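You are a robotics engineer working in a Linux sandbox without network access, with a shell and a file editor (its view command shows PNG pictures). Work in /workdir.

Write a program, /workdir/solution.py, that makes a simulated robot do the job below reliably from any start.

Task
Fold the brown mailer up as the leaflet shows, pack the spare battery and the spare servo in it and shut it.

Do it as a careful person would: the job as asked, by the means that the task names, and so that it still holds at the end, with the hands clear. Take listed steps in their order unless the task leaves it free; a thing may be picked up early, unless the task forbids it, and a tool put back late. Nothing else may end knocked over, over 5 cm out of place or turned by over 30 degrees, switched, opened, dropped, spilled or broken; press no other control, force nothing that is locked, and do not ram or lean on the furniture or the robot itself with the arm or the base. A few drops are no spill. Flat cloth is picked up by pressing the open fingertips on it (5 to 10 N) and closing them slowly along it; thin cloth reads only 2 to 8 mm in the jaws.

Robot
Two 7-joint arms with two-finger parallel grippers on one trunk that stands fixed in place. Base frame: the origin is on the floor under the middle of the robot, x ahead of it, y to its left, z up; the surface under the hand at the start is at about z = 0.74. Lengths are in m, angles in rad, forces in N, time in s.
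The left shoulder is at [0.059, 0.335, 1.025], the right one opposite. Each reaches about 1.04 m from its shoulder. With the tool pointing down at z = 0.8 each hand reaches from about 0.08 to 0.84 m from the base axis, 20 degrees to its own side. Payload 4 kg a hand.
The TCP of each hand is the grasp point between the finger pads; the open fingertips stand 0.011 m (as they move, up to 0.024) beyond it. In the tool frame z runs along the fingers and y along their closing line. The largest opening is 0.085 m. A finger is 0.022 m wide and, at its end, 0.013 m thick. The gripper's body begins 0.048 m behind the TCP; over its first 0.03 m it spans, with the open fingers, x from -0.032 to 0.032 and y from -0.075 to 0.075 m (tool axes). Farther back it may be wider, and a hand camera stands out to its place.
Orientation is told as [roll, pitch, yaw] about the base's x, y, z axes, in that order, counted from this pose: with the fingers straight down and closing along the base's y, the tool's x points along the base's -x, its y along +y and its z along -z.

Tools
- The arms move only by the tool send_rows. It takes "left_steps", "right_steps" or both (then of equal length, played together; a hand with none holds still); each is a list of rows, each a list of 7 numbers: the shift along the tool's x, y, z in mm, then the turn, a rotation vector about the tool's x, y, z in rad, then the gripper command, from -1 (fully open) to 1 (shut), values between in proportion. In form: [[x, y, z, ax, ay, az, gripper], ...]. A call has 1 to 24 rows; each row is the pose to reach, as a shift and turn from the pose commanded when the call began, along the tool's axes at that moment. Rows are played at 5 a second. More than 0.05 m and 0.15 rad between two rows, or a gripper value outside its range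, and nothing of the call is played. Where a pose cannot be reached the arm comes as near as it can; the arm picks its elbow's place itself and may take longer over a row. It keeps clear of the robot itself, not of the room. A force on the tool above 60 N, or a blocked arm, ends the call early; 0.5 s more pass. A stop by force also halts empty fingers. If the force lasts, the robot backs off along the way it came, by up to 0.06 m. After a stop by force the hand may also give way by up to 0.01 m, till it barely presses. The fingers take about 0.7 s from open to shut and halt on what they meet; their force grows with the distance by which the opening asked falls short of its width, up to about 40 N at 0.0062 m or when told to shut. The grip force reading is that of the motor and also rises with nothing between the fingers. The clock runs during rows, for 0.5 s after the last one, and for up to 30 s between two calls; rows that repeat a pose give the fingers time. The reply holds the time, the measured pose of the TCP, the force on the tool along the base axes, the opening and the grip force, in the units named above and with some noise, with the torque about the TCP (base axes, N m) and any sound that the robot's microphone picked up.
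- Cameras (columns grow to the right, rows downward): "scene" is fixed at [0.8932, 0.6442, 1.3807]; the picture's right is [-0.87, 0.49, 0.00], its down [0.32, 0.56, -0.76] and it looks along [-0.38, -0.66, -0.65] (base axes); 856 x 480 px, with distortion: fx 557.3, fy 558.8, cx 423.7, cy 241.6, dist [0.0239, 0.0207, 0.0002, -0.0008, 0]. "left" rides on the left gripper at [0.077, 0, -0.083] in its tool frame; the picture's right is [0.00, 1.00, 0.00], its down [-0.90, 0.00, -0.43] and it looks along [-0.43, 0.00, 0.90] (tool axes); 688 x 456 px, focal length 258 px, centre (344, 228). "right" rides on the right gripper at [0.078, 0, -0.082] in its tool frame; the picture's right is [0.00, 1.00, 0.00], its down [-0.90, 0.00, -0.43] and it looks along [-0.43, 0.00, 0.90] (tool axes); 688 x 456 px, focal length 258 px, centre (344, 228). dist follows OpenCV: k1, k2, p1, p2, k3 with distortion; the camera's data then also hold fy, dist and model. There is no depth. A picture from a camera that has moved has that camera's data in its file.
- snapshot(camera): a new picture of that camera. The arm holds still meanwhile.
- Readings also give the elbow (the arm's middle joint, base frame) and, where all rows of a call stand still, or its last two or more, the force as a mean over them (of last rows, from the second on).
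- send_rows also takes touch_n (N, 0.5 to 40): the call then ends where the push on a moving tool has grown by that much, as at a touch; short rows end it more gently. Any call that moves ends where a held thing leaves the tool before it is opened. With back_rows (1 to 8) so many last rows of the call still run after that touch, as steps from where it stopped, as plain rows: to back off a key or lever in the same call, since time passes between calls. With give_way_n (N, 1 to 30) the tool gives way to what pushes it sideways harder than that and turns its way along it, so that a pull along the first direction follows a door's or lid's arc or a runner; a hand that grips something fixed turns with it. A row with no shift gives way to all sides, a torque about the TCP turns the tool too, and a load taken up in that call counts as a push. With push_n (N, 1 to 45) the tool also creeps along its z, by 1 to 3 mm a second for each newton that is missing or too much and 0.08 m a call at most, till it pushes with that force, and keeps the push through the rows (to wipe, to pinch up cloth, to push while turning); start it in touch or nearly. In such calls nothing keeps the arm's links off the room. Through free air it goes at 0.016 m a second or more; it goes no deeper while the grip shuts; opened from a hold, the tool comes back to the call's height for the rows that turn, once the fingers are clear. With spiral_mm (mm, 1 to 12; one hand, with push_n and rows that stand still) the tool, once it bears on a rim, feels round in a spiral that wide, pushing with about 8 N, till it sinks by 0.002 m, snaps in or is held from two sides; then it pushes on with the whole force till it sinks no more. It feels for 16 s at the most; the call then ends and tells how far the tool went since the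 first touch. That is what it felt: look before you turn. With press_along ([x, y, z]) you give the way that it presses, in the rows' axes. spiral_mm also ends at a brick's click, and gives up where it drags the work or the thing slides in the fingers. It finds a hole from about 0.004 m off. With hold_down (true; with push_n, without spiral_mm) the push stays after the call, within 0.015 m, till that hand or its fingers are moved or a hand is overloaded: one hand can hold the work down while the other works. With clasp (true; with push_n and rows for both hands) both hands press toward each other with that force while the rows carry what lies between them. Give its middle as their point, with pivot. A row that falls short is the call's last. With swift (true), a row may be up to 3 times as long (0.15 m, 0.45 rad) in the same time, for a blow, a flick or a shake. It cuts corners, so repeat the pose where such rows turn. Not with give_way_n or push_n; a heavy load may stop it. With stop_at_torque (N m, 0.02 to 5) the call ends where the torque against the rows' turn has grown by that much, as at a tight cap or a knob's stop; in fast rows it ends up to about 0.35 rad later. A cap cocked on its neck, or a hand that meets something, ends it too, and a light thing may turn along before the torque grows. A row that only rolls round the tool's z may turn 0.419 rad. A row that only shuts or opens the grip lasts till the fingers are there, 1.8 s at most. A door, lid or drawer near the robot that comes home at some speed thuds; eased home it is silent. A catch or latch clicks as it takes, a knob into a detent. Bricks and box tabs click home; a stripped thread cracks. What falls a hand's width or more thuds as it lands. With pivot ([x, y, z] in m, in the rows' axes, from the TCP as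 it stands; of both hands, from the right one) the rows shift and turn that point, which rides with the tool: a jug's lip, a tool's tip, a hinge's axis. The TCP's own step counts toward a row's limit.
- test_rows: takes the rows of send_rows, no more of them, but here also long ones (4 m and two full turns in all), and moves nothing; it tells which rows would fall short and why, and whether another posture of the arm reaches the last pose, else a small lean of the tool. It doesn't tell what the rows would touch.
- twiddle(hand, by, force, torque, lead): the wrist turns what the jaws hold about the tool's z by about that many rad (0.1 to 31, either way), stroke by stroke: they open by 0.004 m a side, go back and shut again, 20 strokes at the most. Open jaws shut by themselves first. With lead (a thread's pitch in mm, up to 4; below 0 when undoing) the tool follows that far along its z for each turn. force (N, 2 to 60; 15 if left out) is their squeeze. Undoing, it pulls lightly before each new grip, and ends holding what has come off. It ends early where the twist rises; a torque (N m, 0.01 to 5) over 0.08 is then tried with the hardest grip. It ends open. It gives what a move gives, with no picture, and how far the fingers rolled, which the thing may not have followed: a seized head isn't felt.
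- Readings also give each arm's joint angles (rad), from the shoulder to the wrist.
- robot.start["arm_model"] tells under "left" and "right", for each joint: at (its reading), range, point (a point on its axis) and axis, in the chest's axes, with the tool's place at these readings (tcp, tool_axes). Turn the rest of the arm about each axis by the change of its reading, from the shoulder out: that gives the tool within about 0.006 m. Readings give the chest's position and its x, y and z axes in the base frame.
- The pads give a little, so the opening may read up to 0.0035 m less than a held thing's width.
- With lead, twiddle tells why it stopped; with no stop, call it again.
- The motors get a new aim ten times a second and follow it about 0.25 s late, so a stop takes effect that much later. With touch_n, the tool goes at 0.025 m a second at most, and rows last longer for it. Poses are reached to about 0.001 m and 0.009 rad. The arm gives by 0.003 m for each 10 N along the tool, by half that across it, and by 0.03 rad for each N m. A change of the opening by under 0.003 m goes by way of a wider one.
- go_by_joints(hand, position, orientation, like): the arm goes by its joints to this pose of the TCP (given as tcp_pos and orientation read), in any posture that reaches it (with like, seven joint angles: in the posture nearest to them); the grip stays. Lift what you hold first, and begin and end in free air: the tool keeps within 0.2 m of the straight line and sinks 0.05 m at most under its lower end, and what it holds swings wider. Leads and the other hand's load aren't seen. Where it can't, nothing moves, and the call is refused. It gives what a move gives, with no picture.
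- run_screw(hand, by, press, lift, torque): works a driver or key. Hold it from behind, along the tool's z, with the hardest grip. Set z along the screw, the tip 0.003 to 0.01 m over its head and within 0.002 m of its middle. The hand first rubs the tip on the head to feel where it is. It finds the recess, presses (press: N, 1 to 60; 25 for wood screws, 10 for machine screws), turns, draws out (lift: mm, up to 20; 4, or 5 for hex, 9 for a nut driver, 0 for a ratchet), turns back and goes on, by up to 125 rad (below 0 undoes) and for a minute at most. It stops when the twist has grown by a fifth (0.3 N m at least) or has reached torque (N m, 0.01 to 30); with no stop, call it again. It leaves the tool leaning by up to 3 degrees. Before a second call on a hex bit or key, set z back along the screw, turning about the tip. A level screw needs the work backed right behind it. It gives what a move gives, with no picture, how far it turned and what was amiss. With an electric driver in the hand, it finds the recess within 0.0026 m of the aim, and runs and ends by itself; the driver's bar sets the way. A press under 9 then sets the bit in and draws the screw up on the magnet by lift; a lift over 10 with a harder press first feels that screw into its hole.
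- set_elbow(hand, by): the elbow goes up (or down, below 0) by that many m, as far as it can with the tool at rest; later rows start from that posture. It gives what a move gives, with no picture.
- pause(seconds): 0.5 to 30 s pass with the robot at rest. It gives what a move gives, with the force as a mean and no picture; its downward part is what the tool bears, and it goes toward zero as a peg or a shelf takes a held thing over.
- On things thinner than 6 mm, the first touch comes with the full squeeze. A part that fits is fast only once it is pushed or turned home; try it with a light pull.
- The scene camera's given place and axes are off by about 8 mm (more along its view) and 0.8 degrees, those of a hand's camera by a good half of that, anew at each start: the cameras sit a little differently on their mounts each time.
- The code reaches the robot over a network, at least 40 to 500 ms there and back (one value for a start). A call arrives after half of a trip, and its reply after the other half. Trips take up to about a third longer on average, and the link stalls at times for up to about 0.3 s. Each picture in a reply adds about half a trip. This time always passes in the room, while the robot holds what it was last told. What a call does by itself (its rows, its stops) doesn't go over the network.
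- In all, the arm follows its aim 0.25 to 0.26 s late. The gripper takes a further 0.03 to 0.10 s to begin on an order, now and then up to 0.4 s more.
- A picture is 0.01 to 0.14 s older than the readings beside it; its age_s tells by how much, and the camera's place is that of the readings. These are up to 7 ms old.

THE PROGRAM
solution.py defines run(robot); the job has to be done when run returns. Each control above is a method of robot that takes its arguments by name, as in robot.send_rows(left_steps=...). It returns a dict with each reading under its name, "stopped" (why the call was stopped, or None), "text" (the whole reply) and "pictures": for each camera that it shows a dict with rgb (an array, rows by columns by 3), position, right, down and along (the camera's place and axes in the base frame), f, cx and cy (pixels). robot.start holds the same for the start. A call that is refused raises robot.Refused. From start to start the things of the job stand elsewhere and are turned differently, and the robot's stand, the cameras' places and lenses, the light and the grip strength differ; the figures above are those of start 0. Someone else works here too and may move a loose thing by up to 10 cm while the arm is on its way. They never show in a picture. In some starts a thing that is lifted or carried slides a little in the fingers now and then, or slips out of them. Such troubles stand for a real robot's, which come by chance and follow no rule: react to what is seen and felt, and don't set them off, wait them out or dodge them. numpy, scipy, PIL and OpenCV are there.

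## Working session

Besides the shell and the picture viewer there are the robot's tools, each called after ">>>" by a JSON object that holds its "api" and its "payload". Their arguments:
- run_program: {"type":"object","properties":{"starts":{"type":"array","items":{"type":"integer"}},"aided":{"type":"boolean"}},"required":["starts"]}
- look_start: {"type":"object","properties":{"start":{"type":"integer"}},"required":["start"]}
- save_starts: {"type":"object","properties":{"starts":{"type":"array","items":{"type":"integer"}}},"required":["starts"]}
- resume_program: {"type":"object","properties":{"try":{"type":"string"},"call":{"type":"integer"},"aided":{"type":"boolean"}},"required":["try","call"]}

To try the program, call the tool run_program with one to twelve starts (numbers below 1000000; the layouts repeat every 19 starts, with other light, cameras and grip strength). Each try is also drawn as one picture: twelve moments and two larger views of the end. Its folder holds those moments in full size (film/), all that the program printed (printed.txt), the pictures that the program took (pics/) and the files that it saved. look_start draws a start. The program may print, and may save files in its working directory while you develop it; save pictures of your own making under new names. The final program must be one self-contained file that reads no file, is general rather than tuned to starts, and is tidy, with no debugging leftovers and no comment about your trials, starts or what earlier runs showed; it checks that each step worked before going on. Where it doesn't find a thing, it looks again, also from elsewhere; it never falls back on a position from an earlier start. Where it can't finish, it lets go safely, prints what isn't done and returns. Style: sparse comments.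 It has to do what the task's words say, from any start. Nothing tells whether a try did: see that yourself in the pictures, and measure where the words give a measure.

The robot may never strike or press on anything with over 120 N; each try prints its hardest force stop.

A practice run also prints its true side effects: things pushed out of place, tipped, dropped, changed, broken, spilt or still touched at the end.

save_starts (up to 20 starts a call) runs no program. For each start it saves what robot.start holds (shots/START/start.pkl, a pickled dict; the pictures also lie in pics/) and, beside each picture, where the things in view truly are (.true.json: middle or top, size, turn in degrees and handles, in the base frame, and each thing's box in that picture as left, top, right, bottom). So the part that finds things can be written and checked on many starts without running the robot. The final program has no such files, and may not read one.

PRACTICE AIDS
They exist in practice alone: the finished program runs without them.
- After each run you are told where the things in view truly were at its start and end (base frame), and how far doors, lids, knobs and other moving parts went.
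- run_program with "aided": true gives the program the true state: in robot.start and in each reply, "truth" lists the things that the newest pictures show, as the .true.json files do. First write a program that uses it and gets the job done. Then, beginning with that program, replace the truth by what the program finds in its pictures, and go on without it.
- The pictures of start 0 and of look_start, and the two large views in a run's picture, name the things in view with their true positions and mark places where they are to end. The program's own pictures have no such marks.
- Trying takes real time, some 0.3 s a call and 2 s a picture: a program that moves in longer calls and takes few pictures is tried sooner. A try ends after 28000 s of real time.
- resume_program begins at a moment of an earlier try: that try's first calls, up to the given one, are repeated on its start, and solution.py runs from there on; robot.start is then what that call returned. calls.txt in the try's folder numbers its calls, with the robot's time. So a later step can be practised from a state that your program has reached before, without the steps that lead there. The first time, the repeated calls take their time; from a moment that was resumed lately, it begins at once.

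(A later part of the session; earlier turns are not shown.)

```bash
cd /workdir; ls dev tmp runs | head -150; cat dev/lib0.py
```

```text
dev:
e1.py
e10.py
e11.py
e12.py
e13.py
e2.py
e3.py
e4.py
e5.py
e6.py
e7.py
e8.py
e9.py
lib0.py
lib1.py
lib2.py
log.sh
model.py
sim.py

runs:
002_start8
003_start16
004_start16
005_start16
006_start16
007_start16
008_start16
009_start16
010_start16
011_start16
012_start16
013_start16
014_start16
015_start16
016_start10
017_start10
018_start10
019_start10
020_start10
021_start10
022_start10
022_start13
022_start7
023_start10
023_start16
023_start7
024_start16
024_start7
025_start16
025_start7
026_start16
027_start16
027_start7
028_start18

tmp:
a.png
all0.png
all1.png
g.py
geo.py
o1
o2
rect.py
t.py
top.py
import numpy as np
from scipy.spatial.transform import Rotation as Rot
np.set_printoptions(precision=1,suppress=True,linewidth=200)
DOWN=np.diag([-1.,1.,-1.])
def rpy(R): return Rot.from_matrix(R@DOWN.T).as_euler('xyz').tolist()
def from_rpy(a): return Rot.from_euler('xyz',a).as_matrix()@DOWN
def rot(axis,deg):
    if isinstance(axis,str): axis=np.eye(3)['xyz'.index(axis)]
    axis=np.array(axis,float)
    return Rot.from_rotvec(axis/np.linalg.norm(axis)*np.radians(deg)).as_matrix()
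def V(*a): return np.array(a,float)
def grip_of(gap): return float(np.clip(1-2*gap/85.,-1,1))
class Rig:
    "mm everywhere"
    def __init__(s,robot):
        s.robot=robot; s.last=robot.start; s.cmd={}; s.gap={}
        for h in ('left','right'):
            s.sync(h); g=s.last[h+'_finger_gap']*1000; s.gap[h]=85. if g>83 else 0. if g<2 else g
        s.T={}; s.note(robot.start)
    def note(s,r):
        for t in r.get('truth') or []: s.T[t['name'].replace('brown mailer ','')]=dict(t,at=s.last['clock'])
    def pos(s,h): return np.array(s.last[h+'_tcp_pos'])*1000
    def ori(s,h): return from_rpy(s.last[h+'_orientation'])
    def force(s,h): return np.array(s.last[h+'_ft_force'])
    def sync(s,h): s.cmd[h]=(s.pos(h),s.ori(h))
    def snap(s,cam):
        r=s.robot.snapshot(camera=cam); s.note(r); s.fresh=[t['name'].replace('brown mailer ','') for t in r.get('truth') or []]; return r['pictures'][cam]
    def angles(s,*cams,only=None):
        seen=set()
        for c in cams: s.snap(c); seen|=set(s.fresh)
        short=lambda n:''.join(w[0] for w in n.split()).upper()
        m=s.T['brown mailer']
        print('  t=%.0f'%s.last['clock'],m['centre'],m['yaw'],m['tilt'],' '.join('%s=%.0f'%(short(n),s.T[n]['now']) for n in sorted(seen) if 'now' in s.T[n] and (abs(s.T[n]['now'])>.5 or short(n)==only)))
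    def play(s,paths,**kw):
        n=max(len(p) for p in paths.values())
        paths={h:list(p)+[p[-1]]*(n-len(p)) for h,p in paths.items()}
        for i in range(0,n,24):
            args={}
            for h,p in paths.items():
                p0,R0=s.cmd[h]
                args[h+'_steps']=[[*map(float,R0.T@(q-p0)),*map(float,Rot.from_matrix(R0.T@R).as_rotvec()),grip_of(g)] for q,R,g in p[i:i+24]]
            s.last=s.robot.send_rows(**args,**kw)
            open('replies.txt','a').write('--- %s %s\n%s\n'%(list(paths),kw,s.last['text']))
            for h,p in paths.items():
                q,R,g=p[i:i+24][-1]; s.cmd[h]=(q,R); s.gap[h]=g
            short='out of reach' in s.last['text']
            if short: print('  SHORT',notes(s))
            if s.last['stopped'] or 'push_n' in kw or short:
                for h in paths: s.sync(h)
                if s.last['stopped'] or short: return s.last['stopped'] or 'short'
    def path(s,h,ways,step=25,turn=.12):
        p0,R0=s.cmd[h]; g0=s.gap[h]; out=[]
        for w in ways:
            p,R,g=(list(w)+[None,None])[:3]
            p=p0 if p is None else np.array(p,float); R=R0 if R is None else R; g=g0 if g is None else g
            rv=Rot.from_matrix(R0.T@R).as_rotvec()
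            n=max(1,int(np.ceil(max(np.linalg.norm(p-p0)/step,np.linalg.norm(rv)/turn))))
            out+=[(p0+(p-p0)*k/n,R0@Rot.from_rotvec(rv*k/n).as_matrix(),g0+(g-g0)*k/n) for k in range(1,n+1)]
            p0,R0,g0=p,R,g
        return out
    def go(s,h,p=None,R=None,g=None,step=25,**kw): return s.play({h:s.path(h,[(p,R,g)],step)},**kw)
    def via(s,h,ways,step=25,**kw): return s.play({h:s.path(h,ways,step)},**kw)
    def joints(s,h,p,R,**kw):
        s.last=s.robot.go_by_joints(hand=h,position=(np.array(p)/1000).tolist(),orientation=rpy(R),**kw); s.cmd[h]=(np.array(p,float),R)
    def extra(s): return [l for l in s.last['text'].split('\n') if not l.startswith(('left_','right_','chest','clock'))]
CAM_AXES=np.array([[0,1,0],[-.903,0,-.4295],[-.4295,0,.903]]).T
CAM_AT=V(77.5,0,-82.5)
def unit(v): v=np.array(v,float); return v/np.linalg.norm(v)
def cam_pose(at,target,up):
    d=unit(np.array(target,float)-at); right=unit(np.cross(d,up)); down=np.cross(d,right)
    R=Rot.from_matrix(np.array([right,down,d]).T@CAM_AXES.T).as_matrix()
    return np.array(at,float)-R@CAM_AT,R
FLAT={'back wall':(0,73.1),'front wall':(0,-72.5),'left back ear':(-94.9,71.4),'left front ear':(-94.9,-71.4),'right back ear':(94.9,71.4),'right front ear':(94.9,-71.4),
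'left inner wall':(-163.8,0),'right inner wall':(163.8,0),'left outer wall':(-105.1,0),'right outer wall':(105.1,0),'left wall top':(-134.9,0),'right wall top':(134.9,0),
'left lid wing':(-86.2,144.4),'right lid wing':(86.2,144.4),'lid':(0,144.4),'tuck flap':(0,212.1),'brown mailer':(0,0)}
PIV={'back wall':(0,46.5),'front wall':(0,-46.5),'left outer wall':(-78.3,0),'right outer wall':(78.3,0)}
class Frame:
    def __init__(s,x,y,yaw,z=740.): s.o=V(x,y,z); s.yaw=yaw; s.R=rot('z',yaw)
    def p(s,*a): return s.o+s.R@np.array(a if len(a)==3 else a[0],float)
    def inv(s,p): return s.R.T@(p-s.o)
def true_frame(r):
    m=r.T['brown mailer']; A=[(0,0)]; B=[m['centre'][:2]]
    fresh={n:t for n,t in r.T.items() if t['at']==m['at']}
    flat=all(abs(t.get('now',0))<1 for n,t in fresh.items() if n in FLAT)
    for n,t in fresh.items():
        if n in PIV: A.append(PIV[n]); B.append(t['pivot'][:2])
        if flat and n in FLAT: A.append(FLAT[n]); B.append(t['centre'][:2])
    A=np.array(A,float); B=np.array(B)*1000; a=A-A.mean(0); b=B-B.mean(0)
    yaw=np.degrees(np.arctan2((a[:,0]*b[:,1]-a[:,1]*b[:,0]).sum(),(a*b).sum())) if len(A)>2 else m['yaw']
    yaw=m['yaw']+np.clip((yaw-m['yaw']+180)%360-180,-.5,.5)
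    o=B.mean(0)-rot('z',yaw)[:2,:2]@A.mean(0)
    return Frame(*o,yaw)
def hand(cam,lx=0,ly=0):
    "camera side at heading cam (deg); wrist leaning by lx, ly (deg) toward +x, +y"
    R=rot('z',cam-180)@DOWN
    a=np.hypot(lx,ly)
    return rot((-ly,lx,0),a)@R if a else R
def tip_len(g): return float(np.interp(g,[0,10,20,40,60,85],[24,24.3,24.1,22.5,19,11]))
def tcp(F,tip,R,g=0,off=(0,0,0)):
    Rw=F.R@R
    return F.p(tip)-Rw@(V(0,0,tip_len(g))+off),Rw,g
def low(R,g=0):
    return 11*abs(R[2,0])+(g/2+6.5)*abs(R[2,1])
def skew(a): return np.array([[0,-a[2],a[1]],[a[2],0,-a[0]],[-a[1],a[0],0]])
class Kin:
    def __init__(s,start,h):
        m=start['arm_model'][h]; s.h=h; s.side=1 if h=='left' else -1
        s.at=np.array(m['at']); s.lim=np.array(m['range']); s.o=np.array(start['chest position'])*1000
        s.pt=np.array(m['point'])*1000+s.o; s.ax=np.array(m['axis']); s.ax/=np.linalg.norm(s.ax,axis=1)[:,None]
        s.tcp=np.array(m['tcp'])*1000+s.o; s.R=Rot.from_matrix(np.array(m['tool_axes']).T).as_matrix()
        s.K=[skew(a) for a in s.ax]; s.K2=[k@k for k in s.K]
    def fk(s,q):
        R=np.eye(3); t=np.zeros(3); P=np.zeros((7,3)); A=np.zeros((7,3))
        for i in range(7):
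            P[i]=R@s.pt[i]+t; A[i]=R@s.ax[i]; d=q[i]-s.at[i]
            R=R@(np.eye(3)+np.sin(d)*s.K[i]+(1-np.cos(d))*s.K2[i]); t=P[i]-R@s.pt[i]
        return R@s.tcp+t,R@s.R,P,A
    def ik(s,p,R,q,rest=None,n=40):
        q=np.array(q,float)
        for k in range(n):
            p1,R1,P,A=s.fk(q)
            e=np.r_[(p-p1)/300,Rot.from_matrix(R@R1.T).as_rotvec()]
            J=np.vstack([np.cross(A,p1-P).T/300,A.T])
            Ji=J.T@np.linalg.inv(J@J.T+1e-3*np.eye(6))
            dq=Ji@e
            if rest is not None and k<n-5:
                w=np.array([.3,0,.3,0,.05,0,0])*(rest-q); dq+=w-Ji@(J@w)
            q+=dq*min(1,.5/(np.abs(dq).max()+1e-9))
            q[[0,2,4,6]]=(q[[0,2,4,6]]+np.pi)%(2*np.pi)-np.pi
            q[[1,3,5]]=np.clip(q[[1,3,5]],s.lim[[1,3,5],0],s.lim[[1,3,5],1])
            if rest is None and np.abs(e).max()<1e-4: break
        return q,np.abs(e).max()
REST=np.array([-.2,.4,-.5,1.6,.2,1.3,0])
def jump(r,h,p,R,g=None):
    k=Kin(r.robot.start,h); q,e=k.ik(p,R,REST,REST)
    r.joints(h,p,R,like=np.clip(q,k.lim[:,0],k.lim[:,1]).tolist())
    print('  jump',h,'ik',np.degrees(q),'%.3f'%e,'got',np.degrees(r.last[h+'_joint angles']))
    if g is not None and g!=r.gap[h]: r.go(h,g=g)
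def notes(r): return [l[:200] for l in r.extra() if 'joints allow' not in l and 'by as much as was asked' not in l]
import builtins
def print(*a):
    with open('log.txt','a') as f: builtins.print(*a,file=f)
```

```bash
cd /workdir; cat dev/e4.py dev/lib1.py dev/lib2.py dev/e13.py
```

```text
def tip(r,F,h): return F.inv(r.pos(h)+r.ori(h)[:,2]*tip_len(r.gap[h]))
def rep(r,F,tag,h):
    print(tag,'tip',tip(r,F,h),'err',F.R.T@(r.pos(h)-r.cmd[h][0]),'f',F.R.T@r.force(h),'g%.0f'%(r.last[h+'_finger_gap']*1000),(r.last['stopped'] or '')[:17],notes(r) or '')
def hold(r,F,h,x,y,R,n=30,g=0,along=(0,0,-1)):
    r.via(h,[tcp(F,(x,y,low(R,g)+7),R,g)])
    r.go(h,r.cmd[h][0]-V(0,0,10),step=1.5,touch_n=2)
    r.play({h:[(*r.cmd[h],g)]*7},push_n=n,hold_down=True,press_along=(r.cmd[h][1].T@F.R@unit(along)).tolist()); rep(r,F,'hold',h)
def up(r,h,d=80): r.sync(h); r.via(h,[(r.cmd[h][0]+V(0,0,8),),(r.cmd[h][0]+V(0,0,d),)])
cosd=lambda a:np.cos(np.radians(a)); sind=lambda a:np.sin(np.radians(a))
X,Y,Z=np.eye(3)
def put(tip,R,g=0,at=(0,0)):
    "mailer-frame pose with the point `at` of the fingertip plane on tip"
    return np.array(tip,float)-R@V(at[0],at[1],tip_len(g)),R,g
def world(F,poses): return [(F.p(p),F.R@R,g) for p,R,g in poses]
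def rise(pose,*d): return (pose[0]+V(*d),*pose[1:])
def heading(R):
    "camera heading and lean rotation of a hand orientation"
    lean=Rot.align_vectors([-R[:,2]],[V(0,0,1)])[0]; x=lean.inv().apply(R[:,0])
    return np.degrees(np.arctan2(x[1],x[0])),lean.as_rotvec()
TIP=np.array([(a*x,b*y,z) for x,y,z in ((11,6.5,0),(7.5,13,-6)) for a in (1,-1) for b in (1,-1)])
def bulge(R,d): return float((TIP@R.T@d).max())
def against(hinge,out,up,a,L,s,R):
    "shut fingers on the outer side of a flap at angle a, their end s from its free edge"
    u=out*cosd(a)+up*sind(a); n=out*sind(a)-up*cosd(a); edge=hinge+L*u+1.5*n
    k=np.cross(out,up); z=unit(R[:,2]-k*(R[:,2]@k)); m=np.cross(k,z)
    if z@n>0: return put(edge+s*z+m*bulge(R,-m),R)
    return put(edge-s*u+n*bulge(R,-n),R)
class Bot(Rig):
    def q(s,h): return np.array(s.last[h+'_joint angles'])
    def glide(s,h,p,R,g,top=None,spin=0):
        p0,R0=s.cmd[h]; g0=s.gap[h]
        a0,l0=heading(R0); a1,l1=heading(R); da=(a1-a0+180)%360-180+360*spin
        top=max(p0[2],p[2]) if top is None else max(top,p0[2],p[2])
        A=V(*p0[:2],top); B=V(*p[:2],top)
        n=int(max(1,np.ceil(np.linalg.norm(B-A)/45),np.ceil(np.hypot(np.radians(da),np.linalg.norm(l1-l0))/.135)))
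        out=[(p0+(A-p0)*k,R0,g0) for k in np.linspace(0,1,int(np.ceil((top-p0[2])/45))+1)[1:]]
        out+=[(A+(B-A)*k,Rot.from_rotvec(l0+(l1-l0)*k).as_matrix()@hand(a0+da*k),g0+(g-g0)*k) for k in np.linspace(0,1,n+1)[1:]]
        return out+[(B+(p-B)*k,R,g) for k in np.linspace(0,1,int(np.ceil((top-p[2])/35))+1)[1:]]
    def route(s,h,P,top=None):
        side=1 if h=='left' else -1; sh=V(59,335*side,0)
        def j7(p,R):
            w=p-R[:,2]*311-sh; return (np.degrees(np.arctan2(w[1],w[0]))-heading(R)[0])*side
        now=np.degrees(s.q(h)[6]); a=j7(*s.cmd[h]); a+=360*round((now-a)/360); b=(j7(*P[:2])+180)%360-180
        a0,a1=heading(s.cmd[h][1])[0],heading(P[1])[0]; da=(a1-a0+180)%360-180
        spin=int(round((-(b-a)*side-da)/360))
        return s.glide(h,*P,top,spin),b
    def reach(s,top=None,**goal):
        R={h:s.route(h,P,top) for h,P in goal.items()}
        s.play({h:v[0] for h,v in R.items()})
        for h in goal: print('  reach',h,np.degrees(s.q(h)).round(),'j7 guess %.0f'%R[h][1])
def press(r,F,h,x,y,R,n=35,g=0,z=3,along=(0,0,-1),top=None,bias=None,**other):
    P=put((x,y,low(R,g)+z+2),R,g)
    r.reach(top,**{h:world(F,[rise(P,0,0,12)])[0]},**other); r.via(h,world(F,[rise(P,0,0,3),P]))
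    r.play({h:[(*r.cmd[h],g)]*8},push_n=n,hold_down=True,press_along=(r.cmd[h][1].T@F.R@unit(along)).tolist()); rep(r,F,'hold',h)
    if bias is not None:
        d=(F.R@V(*bias,0)+r.force(h)*V(1,1,0))*.8; p,Q=r.cmd[h]
        r.play({h:[(p+d/2,Q,g)]+[(p+d,Q,g)]*3},push_n=n,hold_down=True,press_along=(Q.T@-Z).tolist()); rep(r,F,'bias',h)
def look(r,*c):
    r.angles(*c); return true_frame(r)
def lift(r,*hs,d=60):
    P={}
    for h in hs:
        p,R=r.cmd[h]; p=p+r.force(h)*V(.8,.8,0)*(np.linalg.norm(r.force(h))>3); g=r.gap[h]
        P[h]=[(p+Z*z,R,g) for z in [3,9,16,*np.linspace(16,d+12,int(d//40)+2)[1:]]]
    r.play(P)
    for h in hs: r.sync(h)
def pry(r,F,h,hinge,out,L,R,ov,amax=55,top=None):
    hinge=V(*hinge,0); e=11
    at=lambda a,rad,z: put(hinge+rad*(out*cosd(a)+Z*sind(a))+out*e+Z*z,R)
    r.reach(top,**{h:world(F,[at(0,L+5,14)])[0]})
    r.via(h,world(F,[at(0,L+5,4),at(0,L+5,.5),at(0,L+2,0),at(0,L,-1),at(0,L-3,-2),at(0,L-ov*.7,-3),at(0,L-ov,-3.5),at(0,L-ov,-3.5)])); rep(r,F,'push',h)
    r.via(h,world(F,[at(a,L-ov,-3.5+min(a,30)/10) for a in [2,4,6,*np.arange(9,amax+1,4),amax,amax]])); rep(r,F,'lifted',h)
    r.via(h,world(F,[at(amax,L-ov/2,0),at(amax,L+2,0),at(amax-5,L+10,0)]))
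def herd(r,F,G,at=(117,68),top=900):
    "two fingers clasp opposite edges and carry the flat blank from F to G"
    turn=(G.yaw-F.yaw+180)%360-180; M=Frame(*(F.o+G.o)[:2]/2,F.yaw+turn/2)
    def pose(h,play,z):
        s=1 if h=='left' else -1; d=M.p(-s*at[0],at[1],0)-V(59,335*s,0)
        cam=180*round((np.degrees(np.arctan2(d[1],d[0]))-M.yaw)/180)
        return put((-s*(at[0]+11+play),at[1],z),hand(cam))
    H=('left','right')
    r.reach(top,**{h:world(F,[pose(h,7,15)])[0] for h in H})
    n=int(max(np.linalg.norm(G.o-F.o)/8,abs(turn)/3))+2; ks=(1-np.cos(np.linspace(0,np.pi,n+1)[1:]))/2
    Fs=[Frame(*(F.o+(G.o-F.o)*k)[:2],F.yaw+turn*k) for k in ks]
    r.play({h:world(F,[pose(h,7,4),pose(h,7,.3),pose(h,3,.3),pose(h,0,.3),pose(h,-2,.3),pose(h,-2,.3)])+[world(K,[pose(h,-2,.3)])[0] for K in Fs]+world(G,[pose(h,-2,.3)]) for h in H})
    for h in H: rep(r,G,'herd',h)
    r.play({h:world(G,[pose(h,0,.3),pose(h,4,1),pose(h,6,10),pose(h,6,50),pose(h,6,90)]) for h in H})
def back_pose(R,a,lid,tk,s,x=0):
    u=lambda b:Y*cosd(b)+Z*sind(b)
    return against(V(x,46.5,1.5)+53.1*u(a)+89.5*u(a+lid),Y,Z,a+lid+tk,47,s,R)
def back_path(T,amax,x=0):
    "finger under the tuck, sliding down the lid onto the back wall as the flap comes up"
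    u=lambda b:Y*cosd(b)+Z*sind(b); out=[]
    for a in [0,1.5,3,*np.arange(6,amax,4.),amax,amax]:
        lid=np.interp(a,[0,6,30,60,105],[0,6,14,16,9]); tk=T+np.interp(a,[0,5,55,65],[0,5,5,0])
        d=np.interp(a,[0,20,40,56,72,92,108,116],[175.6,165.6,165.6,146,115,90,58,42])
        R=hand(-90,0,np.interp(a,[0,10,50,110,140],[15,15,33,33,15]))
        A=V(x,46.5,1.5); B=A+53.1*u(a); C=B+89.5*u(a+lid)
        if d>142.6: P=against(C,Y,Z,a+lid+tk,47,189.6-d,R)
        elif d>53.1: P=against(B,Y,Z,a+lid,89.5,142.6-d,R)
        else: P=against(A,Y,Z,a,53.1,53.1-d,R)
        out.append((P,dict(back=a,lid=lid,tuck=tk)))
    return out
def mirrored(s,cam,lx,ly): return hand(cam if s>0 else 180-cam,s*lx,ly)
STUB=np.vstack([TIP,TIP-V(0,0,12)])
def on_face(hinge,out,up,a,rad,R):
    n=out*sind(a)-up*cosd(a)
    return put(hinge+rad*(out*cosd(a)+up*sind(a))+n*(1.5-(STUB@R.T@n).min()),R)
EAR={1:([0,40,80,120,160],[178,145,105,90,90],[47,45,35,30,28],[-3,-14,-24,-25,-25]),-1:([0,60,160],[270,270,270],[20,20,12],[-5,-8,-6])}
def ear_pose(s,e,w,a,h=25,rad=28,K=None):
    hv=e*Y*cosd(w)+Z*sind(w); nv=-e*Y*sind(w)+Z*cosd(w); K=K or EAR[e]
    return on_face(V(s*75,e*46.5,1.5)+h*hv,s*X,nv,a,rad,mirrored(s,*[np.interp(a,K[0],v) for v in K[1:]]))
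def side_state(s,o,t,i):
    "hinge points and directions of a side flap"
    u=lambda b:s*X*cosd(b)+Z*sind(b)
    A=V(s*78.3,0,1.5); B=A+53*u(o); C=B+6.9*u(o+t); return A,B,C
def roll_pose(s,o,t,i,rad,R,g,y=0):
    "the inner finger of the open hand on the inner wall, rad from its crease"
    C=side_state(s,o,t,i)[2]+Y*y; a=o+t+i; u=s*X*cosd(a)+Z*sind(a); n=s*X*sind(a)-Z*cosd(a)
    k=-np.sign(R[0,1])*s
    pts=np.array([(x*w,k*(g/2+b),z) for w,b,z in ((11,0,0),(11,6.5,0),(7.5,13,-6),(7.5,13,-20),(11,0,-20)) for x in (1,-1)])
    at=V(0,k*(g/2+3),0); d=((pts-at)@R.T@n).min()
    return put(C+rad*u+n*(1.5-d),R,g,at[:2])
def pinch_front(r,F,s,w=90,n=25,top=None,**other):
    h='right' if s>0 else 'left'; R=mirrored(s,0,20,0); y=-46.5-40*cosd(w)
    P=lambda z,g:(put((s*42,y,z),R)[0],R,g)
    r.reach(top,**{h:world(F,[P(75,26)])[0]},**other)
    r.via(h,world(F,[P(35,26),P(35,26),P(35,0),P(35,0)])); rep(r,F,'pinched',h)
    r.play({h:[(*r.cmd[h],0)]*7},push_n=n,hold_down=True,press_along=(r.cmd[h][1].T@-Z).tolist()); rep(r,F,'hold',h)
def unpinch(r,h,d=70):
    p,R=r.cmd[h]; f=r.force(h)*V(.8,.8,.3)
    r.play({h:[(p+f/2,R,0),(p+f,R,0),(p+f,R,0),(p+f,R,26),(p+f,R,26),(p+f+Z*20,R,26),(p+f+Z*45,R,26),(p+f+Z*d,R,26)]}); r.sync(h)
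def fold_ear(r,F,s,e,w,a0,amax=160,top=None):
    h='right' if s>0 else 'left'
    P=lambda a:ear_pose(s,e,w+np.interp(a,[0,20,70,120],[0,4,4,0 if e<0 else -8]),a)
    S=rise(P(a0),0,e*8,0)
    r.reach(top,**{h:world(F,[rise(S,s*45,0,45)])[0]})
    r.via(h,world(F,[rise(S,s*25,0,5),S]+[P(a) for a in [*np.arange(a0,amax,12),amax,amax]])); rep(r,F,'ear',h); r.angles(h)
    r.via(h,world(F,[P(a) for a in np.arange(amax,70,-10)]+[rise(P(75),s*10,0,0),rise(P(75),s*45,0,40)])); r.angles(h)
def front(r,F):
    R=hand(90)
    press(r,F,'left',-28,28,hand(135,-20,26),35,bias=(0,-5),right=world(F,[put((-28,-125,60),R)])[0]); F=look(r,'right')
    pry(r,F,'right',(-28,-46.5),-Y,52,R,9)
    r.go('right',r.cmd['right'][0]+F.R@V(0,-15,10)); F=look(r,'right')
    a0=r.T['front wall']['now']; assert a0>10
    P=lambda a: against(V(36,-46.5,1.5),-Y,Z,a,52,np.interp(a,[0,45,70],[10,12,15]),R)
    r.via('right',world(F,[rise(P(a0),0,-22,10),rise(P(a0),0,-20,0),rise(P(a0),0,-8,0)]+[P(a) for a in [*np.arange(a0,150,10),150,150]])); rep(r,F,'fold','right'); r.angles('right')
    r.robot.pause(seconds=8)
    r.via('right',world(F,[P(a) for a in [*np.arange(140,100,-12),*np.arange(100,64,-6)]])); r.angles('right')
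    lift(r,'left','right',d=70)
def back(r,F):
    R=hand(-90)
    r.reach(900,left=world(F,[put((-60,260,160),R)])[0])
    press(r,F,'right',25,155,hand(-62,15,-30),30,top=900,bias=(0,4),left=world(F,[put((-30,260,120),R)])[0]); F=look(r,'left')
    pry(r,F,'left',(-15,189.1),Y,47,R,9,48)
    r.go('left',r.cmd['left'][0]+F.R@V(0,20,30)); F=look(r,'left','right')
    T=r.T['tuck flap']['now']; assert T>10
    lift(r,'right',d=100)
    P=[p for p,_ in back_path(T,140)]
    press(r,F,'right',160,0,hand(90,28,0),30,top=850,left=world(F,[rise(P[0],0,12,40)])[0]); F=look(r,'left')
    r.via('left',world(F,[rise(P[0],0,12,1),rise(P[0],0,4,1)])); rep(r,F,'start','left')
    for k in range(0,len(P),10):
        r.via('left',world(F,P[k:k+10])); rep(r,F,'fold','left'); r.angles('left')
    r.robot.pause(seconds=6)
    r.via('left',world(F,P[::-1][:23])); r.angles('left')
    r.go('left',r.cmd['left'][0]+F.R@V(0,20,40)); r.angles('left','scene')
    lift(r,'right',d=50)
    r.reach(1000,left=world(F,[put((-210,0,120),hand(180))])[0])
def ears(r,s):
    F=look(r,'left','right'); h='right' if s>0 else 'left'; nm=h+' %s ear'
    pinch_front(r,F,-s,r.T['front wall']['now'],top=900,**{h:world(F,[put((s*150,-80,110),mirrored(s,270,20,-5))])[0]}); F=look(r,h)
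    fold_ear(r,F,s,-1,90,min(0,r.T[nm%'front']['now']))
    F=look(r,h); fold_ear(r,F,s,1,r.T['back wall']['now'],0)
    r.angles('scene')
def run(robot):
    r=Bot(robot); F=true_frame(r)
    herd(r,F,Frame(315,30,-90)); F=look(r,'left','right')
    front(r,F); F=look(r,'left','right')
    back(r,F); F=look(r,'left','right','scene')
    herd(r,F,Frame(460,20,-90),(189,24),860)
    ears(r,1); unpinch(r,'left')
    ears(r,-1)
```

```bash
cd /workdir; cat dev/model.py dev/sim.py dev/log.sh; cat dev/e11.py | head -90
```

```text
def arc(cx,cy,r,a0,a1,n=4): return [(cx+r*np.cos(a),cy+r*np.sin(a)) for a in np.radians(np.linspace(a0,a1,n))]
def both(half): return half+[(-x,y) for x,y in half[::-1]]
def build_panels():
    "name: (parent, hinge point, hinge axis, outline) in the flat blank, mm"
    P={'floor':(None,None,None,both([(78.3,-46.5),(78.3,46.5)])),
       'front':('floor',(0,-46.5),(-1,0),both(arc(0,-98.5,10,90,0)+[(75,-98.5),(75,-46.5)])),
       'back':('floor',(0,46.5),(1,0),both([(75,46.5),(75,99.6)])),
       'lid':('back',(0,99.6),(1,0),both([(67.3,99.6),(67.3,189.1)])),
       'tuck':('lid',(0,189.1),(1,0),both([(62,189.1)]+arc(40,213.5,22,0,90,5)))}
    ear=[(75,49),(113,49),(117,53),(117,81.5),(92,96.5),(75,97.5)]
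    side={'ear_f':('front',75,[(x,-y) for x,y in ear]),'ear_b':('back',75,ear),
          'outer':('floor',78.3,[(78.3,-48),(131.3,-48),(131.3,48),(78.3,48)]),
          'top':('outer',131.3,[(131.3,-44),(138.2,-44),(138.2,44),(131.3,44)]),
          'inner':('top',138.2,[(138.2,-44),(189,-41),(189,-9),(191.5,-8),(191.5,8),(189,9),(189,41),(138.2,44)]),
          'wing':('lid',67.3,[(67.3,102),(76,104),(85,109),(94,117),(102,127),(111.3,143),(111.3,167),(67.3,182)])}
    for s,t in ((1,'_r'),(-1,'_l')):
        for n,(par,x,poly) in side.items():
            P[n+t]=(par+t if par in side else par,(s*x,0),(0,-s),[(s*a,b) for a,b in poly])
    return P
PANELS=build_panels()
def fold(ang):
    "name -> (R,t): flat point (x,y,z) to folded place"
    T={}
    for n,(par,pt,ax,_) in PANELS.items():
        if par is None: T[n]=(np.eye(3),np.zeros(3)); continue
        R=rot((*ax,0),ang.get(n,0.)); c=V(*pt,1.5); Rp,tp=T[par]
        T[n]=(Rp@R,Rp@(c-R@c)+tp)
    return T
def hand_boxes(g):
    t=tip_len(g); B=[]
    for s in (1,-1):
        for nm,x,y0,y1,z0,z1 in (('pad',11,g/2,g/2+6.5,t-37.5,t),('back',7.5,g/2+6.5,g/2+13,t-39,t-6),('knuckle',13.5,g/2+1,g/2+31 if g<60 else g/2+25,t-58,t-39),
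                              ('inknuckle',19.5,max(2,g/2-12),g/2+16,-60,t-45),('link',19.5,45,75,-98,-36)):
            B.append((nm,V(-x,min(s*y0,s*y1),z0),V(x,max(s*y0,s*y1),z1)))
    B+=[('body',V(-32,-42,-100),V(32,42,-48)),('base',V(-36,-36,-160),V(36,36,-100)),('wrist',V(-42,-42,-330),V(42,42,-160)),
        ('cam',V(62,-15,-120),V(101,15,-82)),('bracket',V(36,-12,-128),V(65,12,-102)),('vision',V(36,-46,-195),V(88,46,-150))]
    return B
import sys,os,pickle,cv2,functools,builtins
import numpy as np
exec(open('/workdir/dev/lib0.py').read()); exec(open('/workdir/dev/model.py').read()); exec(open('/workdir/dev/e4.py').read())
print=builtins.print
@functools.lru_cache(None)
def hand_pts(g):
    pts=[];names=[]
    for nm,lo,hi in hand_boxes(g):
        ax=[np.linspace(lo[i],hi[i],max(2,int((hi[i]-lo[i])/(4 if nm in('pad','back','knuckle') else 9))+1)) for i in range(3)]
        G=np.stack(np.meshgrid(*ax),-1).reshape(-1,3); G=G[((G==lo)|(G==hi)).any(1)]
        pts.append(G); names+=[nm]*len(G)
    return np.vstack(pts),np.array(names)
def poly_dist(P,poly):
    A=np.array(poly); B=np.roll(A,-1,0); d=B-A; w=P[:,None]-A
    t=np.clip((w*d).sum(-1)/np.maximum((d*d).sum(-1),1e-9),0,1); D=np.linalg.norm(w-t[...,None]*d,axis=-1).min(1)
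    c=((A[:,1]>P[:,None,1])!=(B[:,1]>P[:,None,1]))&(P[:,None,0]<A[:,0]+w[...,1]*d[:,0]/np.where(d[:,1]==0,1e-9,d[:,1]))
    return np.where(c.sum(1)%2,0,D)
def clear(pose,ang,touch=(),limit=40):
    "pose in mailer frame; worst (dist, hand part, panel), pads may meet the panels in touch"
    p,R,g=pose; H,N=hand_pts(round(g)); W=H@R.T+p; out=[]
    fing=np.isin(N,('pad','back'))
    m=~fing; i=W[m,2].argmin(); out.append((W[m,2][i]-3,N[m][i],'table'))
    for n,(Rn,tn) in fold(ang).items():
        L=(W-tn)@Rn; poly=np.array(PANELS[n][3]); m=(abs(L[:,2]-1.5)<limit)&(L[:,:2]>poly.min(0)-limit).all(1)&(L[:,:2]<poly.max(0)+limit).all(1)
        if n in touch or abs(Rn[2,2])>.999 and tn[2]<1: m&=~fing
        if not m.any(): continue
        D=np.hypot(poly_dist(L[m,:2],poly),L[m,2]-1.5)-1.5; i=D.argmin(); out.append((D[i],N[m][i],n))
    return min(out)
def between(a,b):
    H,N=hand_pts(round(a[2])); L=(H@a[1].T+a[0]-b[0])@b[1]; out=[]
    for nm,lo,hi in hand_boxes(b[2]):
        D=np.linalg.norm(np.maximum(0,np.maximum(lo-L,L-hi)),axis=1); i=D.argmin(); out.append((D[i],N[i],nm))
    return min(out)
F0=Frame(0,0,0,0)
def fmt(c): return '%.0f %s/%s'%c
def draw(ang,poses,az=-60,el=30,size=480,scale=1.2,centre=(0,0,70)):
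    d=V(cosd(az)*cosd(el),sind(az)*cosd(el),sind(el)); r=unit(np.cross([0,0,1.],d)); u=np.cross(d,r)
    zb=np.full((size,size),-1e9); im=np.full((size,size,3),235,'u1'); Y,X=np.mgrid[:size,:size]
    def face(P,col):
        Q=np.c_[(P-centre)@r*scale+size/2,size/2-(P-centre)@u*scale,(P-centre)@d]
        n=np.cross(Q-Q.mean(0),np.roll(Q,-1,0)-Q.mean(0)).sum(0)
        if abs(n[2])<1e-6: return
        m=np.zeros((size,size),'u1'); q=np.round(Q[:,:2]).astype('i4'); cv2.fillPoly(m,[q],1); cv2.polylines(m,[q],True,2)
        z=np.clip(Q[0,2]-(n[0]*(X-Q[0,0])+n[1]*(Y-Q[0,1]))/n[2],Q[:,2].min(),Q[:,2].max()); k=(m>0)&(z>zb-.5)
        nn=unit(np.cross(P-P.mean(0),np.roll(P,-1,0)-P.mean(0)).sum(0)); zb[k]=z[k]; im[k]=np.array(col)*(.6+.4*abs(nn@unit((.3,-.5,.8)))); im[k&(m==2)]=30
    for n,(R,t) in fold(ang).items(): face(np.array([(*q,1.5) for q in PANELS[n][3]])@R.T+t,(100,170,225))
    for (p,R,g),col in zip(poses,((220,140,120),(120,200,120))):
        for nm,lo,hi in hand_boxes(g):
            for a in range(3):
                b,c=(a+1)%3,(a+2)%3
                for e in (lo,hi):
                    P=np.zeros((4,3)); P[:,a]=e[a]; P[:,b]=[lo[b],hi[b],hi[b],lo[b]]; P[:,c]=[lo[c],lo[c],hi[c],hi[c]]; face(P@R.T+p,col)
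    return im
START=pickle.load(open('/workdir/shots/16/start.pkl','rb')); KIN={h:Kin(START,h) for h in ('left','right')}
#!/bin/bash
d=$(ls -d /workdir/runs/* | tail -${1:-1} | head -1); echo $d; cat $d/log.txt
def back_path(R,T,amax,x=0):
    out=[]
    for a in [0,1.5,3,*np.arange(6,amax,4.5),amax,amax]:
        lid=min(a,6); tk=T+min(a,5); u=lambda b:Y*cosd(b)+Z*sind(b)
        hinge=V(x,46.5,1.5)+53.1*u(a)+89.5*u(a+lid)
        out.append(against(hinge,Y,Z,a+lid+tk,47,np.interp(a,[0,20],[14,24]),R))
    return out
def run(robot):
    r=Bot(robot); F=true_frame(r)
    x,y,dw={308:(315,140,(10,)),460:(415,160,(10,)),376:(375,190,(10,))}[round(r.T['brown mailer']['centre'][0]*1000)]
    herd(r,F,Frame(x,y,-90)); F=look(r,'left','right')
    R=hand(90)
    press(r,F,'left',-28,28,hand(135,-20,26),35,bias=(0,-5),right=world(F,[put((-28,-125,60),R)])[0])
    pry(r,F,'right',(-28,-46.5),-Y,52,R,9)
    r.go('right',r.cmd['right'][0]+F.R@V(0,-15,10)); F=look(r,'right')
    if r.T['front wall']['now']<10: return
    P=lambda a: against(V(36,-46.5,1.5),-Y,Z,a,52,np.interp(a,[0,45,70],[10,12,15]),R)
    a0=r.T['front wall']['now']
    r.via('right',world(F,[rise(P(a0),0,-22,10),rise(P(a0),0,-20,0),rise(P(a0),0,-8,0),P(a0)])); rep(r,F,'push','right')
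    r.via('right',world(F,[P(a) for a in [*np.arange(a0,156,10),156,156]])); rep(r,F,'fold','right'); r.angles('right')
    for k,dwell in enumerate(dw):
        if k: r.via('right',world(F,[P(a) for a in [*np.arange(70,142,15),142,142]]))
        robot.pause(seconds=dwell)
        r.via('right',world(F,[P(a) for a in [*np.arange(135,100,-12),*np.arange(100,58,-6)]])); print('dwell',dwell); r.angles('right')
    lift(r,'left','right',d=70); F=look(r,'left','right')
    R=hand(-90)
    r.reach(900,left=world(F,[put((-60,260,160),R)])[0])
    press(r,F,'right',25,155,hand(-62,15,-30),30,top=900,bias=(0,4),left=world(F,[put((-30,260,120),R)])[0])
    pry(r,F,'left',(-15,189.1),Y,47,R,9)
    r.go('left',r.cmd['left'][0]+F.R@V(0,20,30)); F=look(r,'left','right')
    if r.T['tuck flap']['now']<10: return
    lift(r,'right',d=100)
    R=hand(-90,0,15)
    P=back_path(R,r.T['tuck flap']['now'],142)
    press(r,F,'right',168,0,hand(90,28,0),25,top=850,left=world(F,[rise(P[0],0,12,40)])[0])
    r.via('left',world(F,[rise(P[0],0,12,0),rise(P[0],0,4,0)])); rep(r,F,'start','left')
    r.via('left',world(F,P)); rep(r,F,'fold','left'); r.angles('left')
    robot.pause(seconds=12); r.angles('left')
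    r.via('left',world(F,P[::-1][:18])); r.angles('left')
    r.go('left',r.cmd['left'][0]+F.R@V(0,20,40)); r.angles('left','scene')
    lift(r,'right',d=50)
    r.reach(1000,left=world(F,[put((-210,0,120),hand(180))])[0])
    F=look(r,'left','right','scene')
    herd(r,F,Frame(430,y-20,-90),(189,24),860); F=look(r,'left','right','scene')
```

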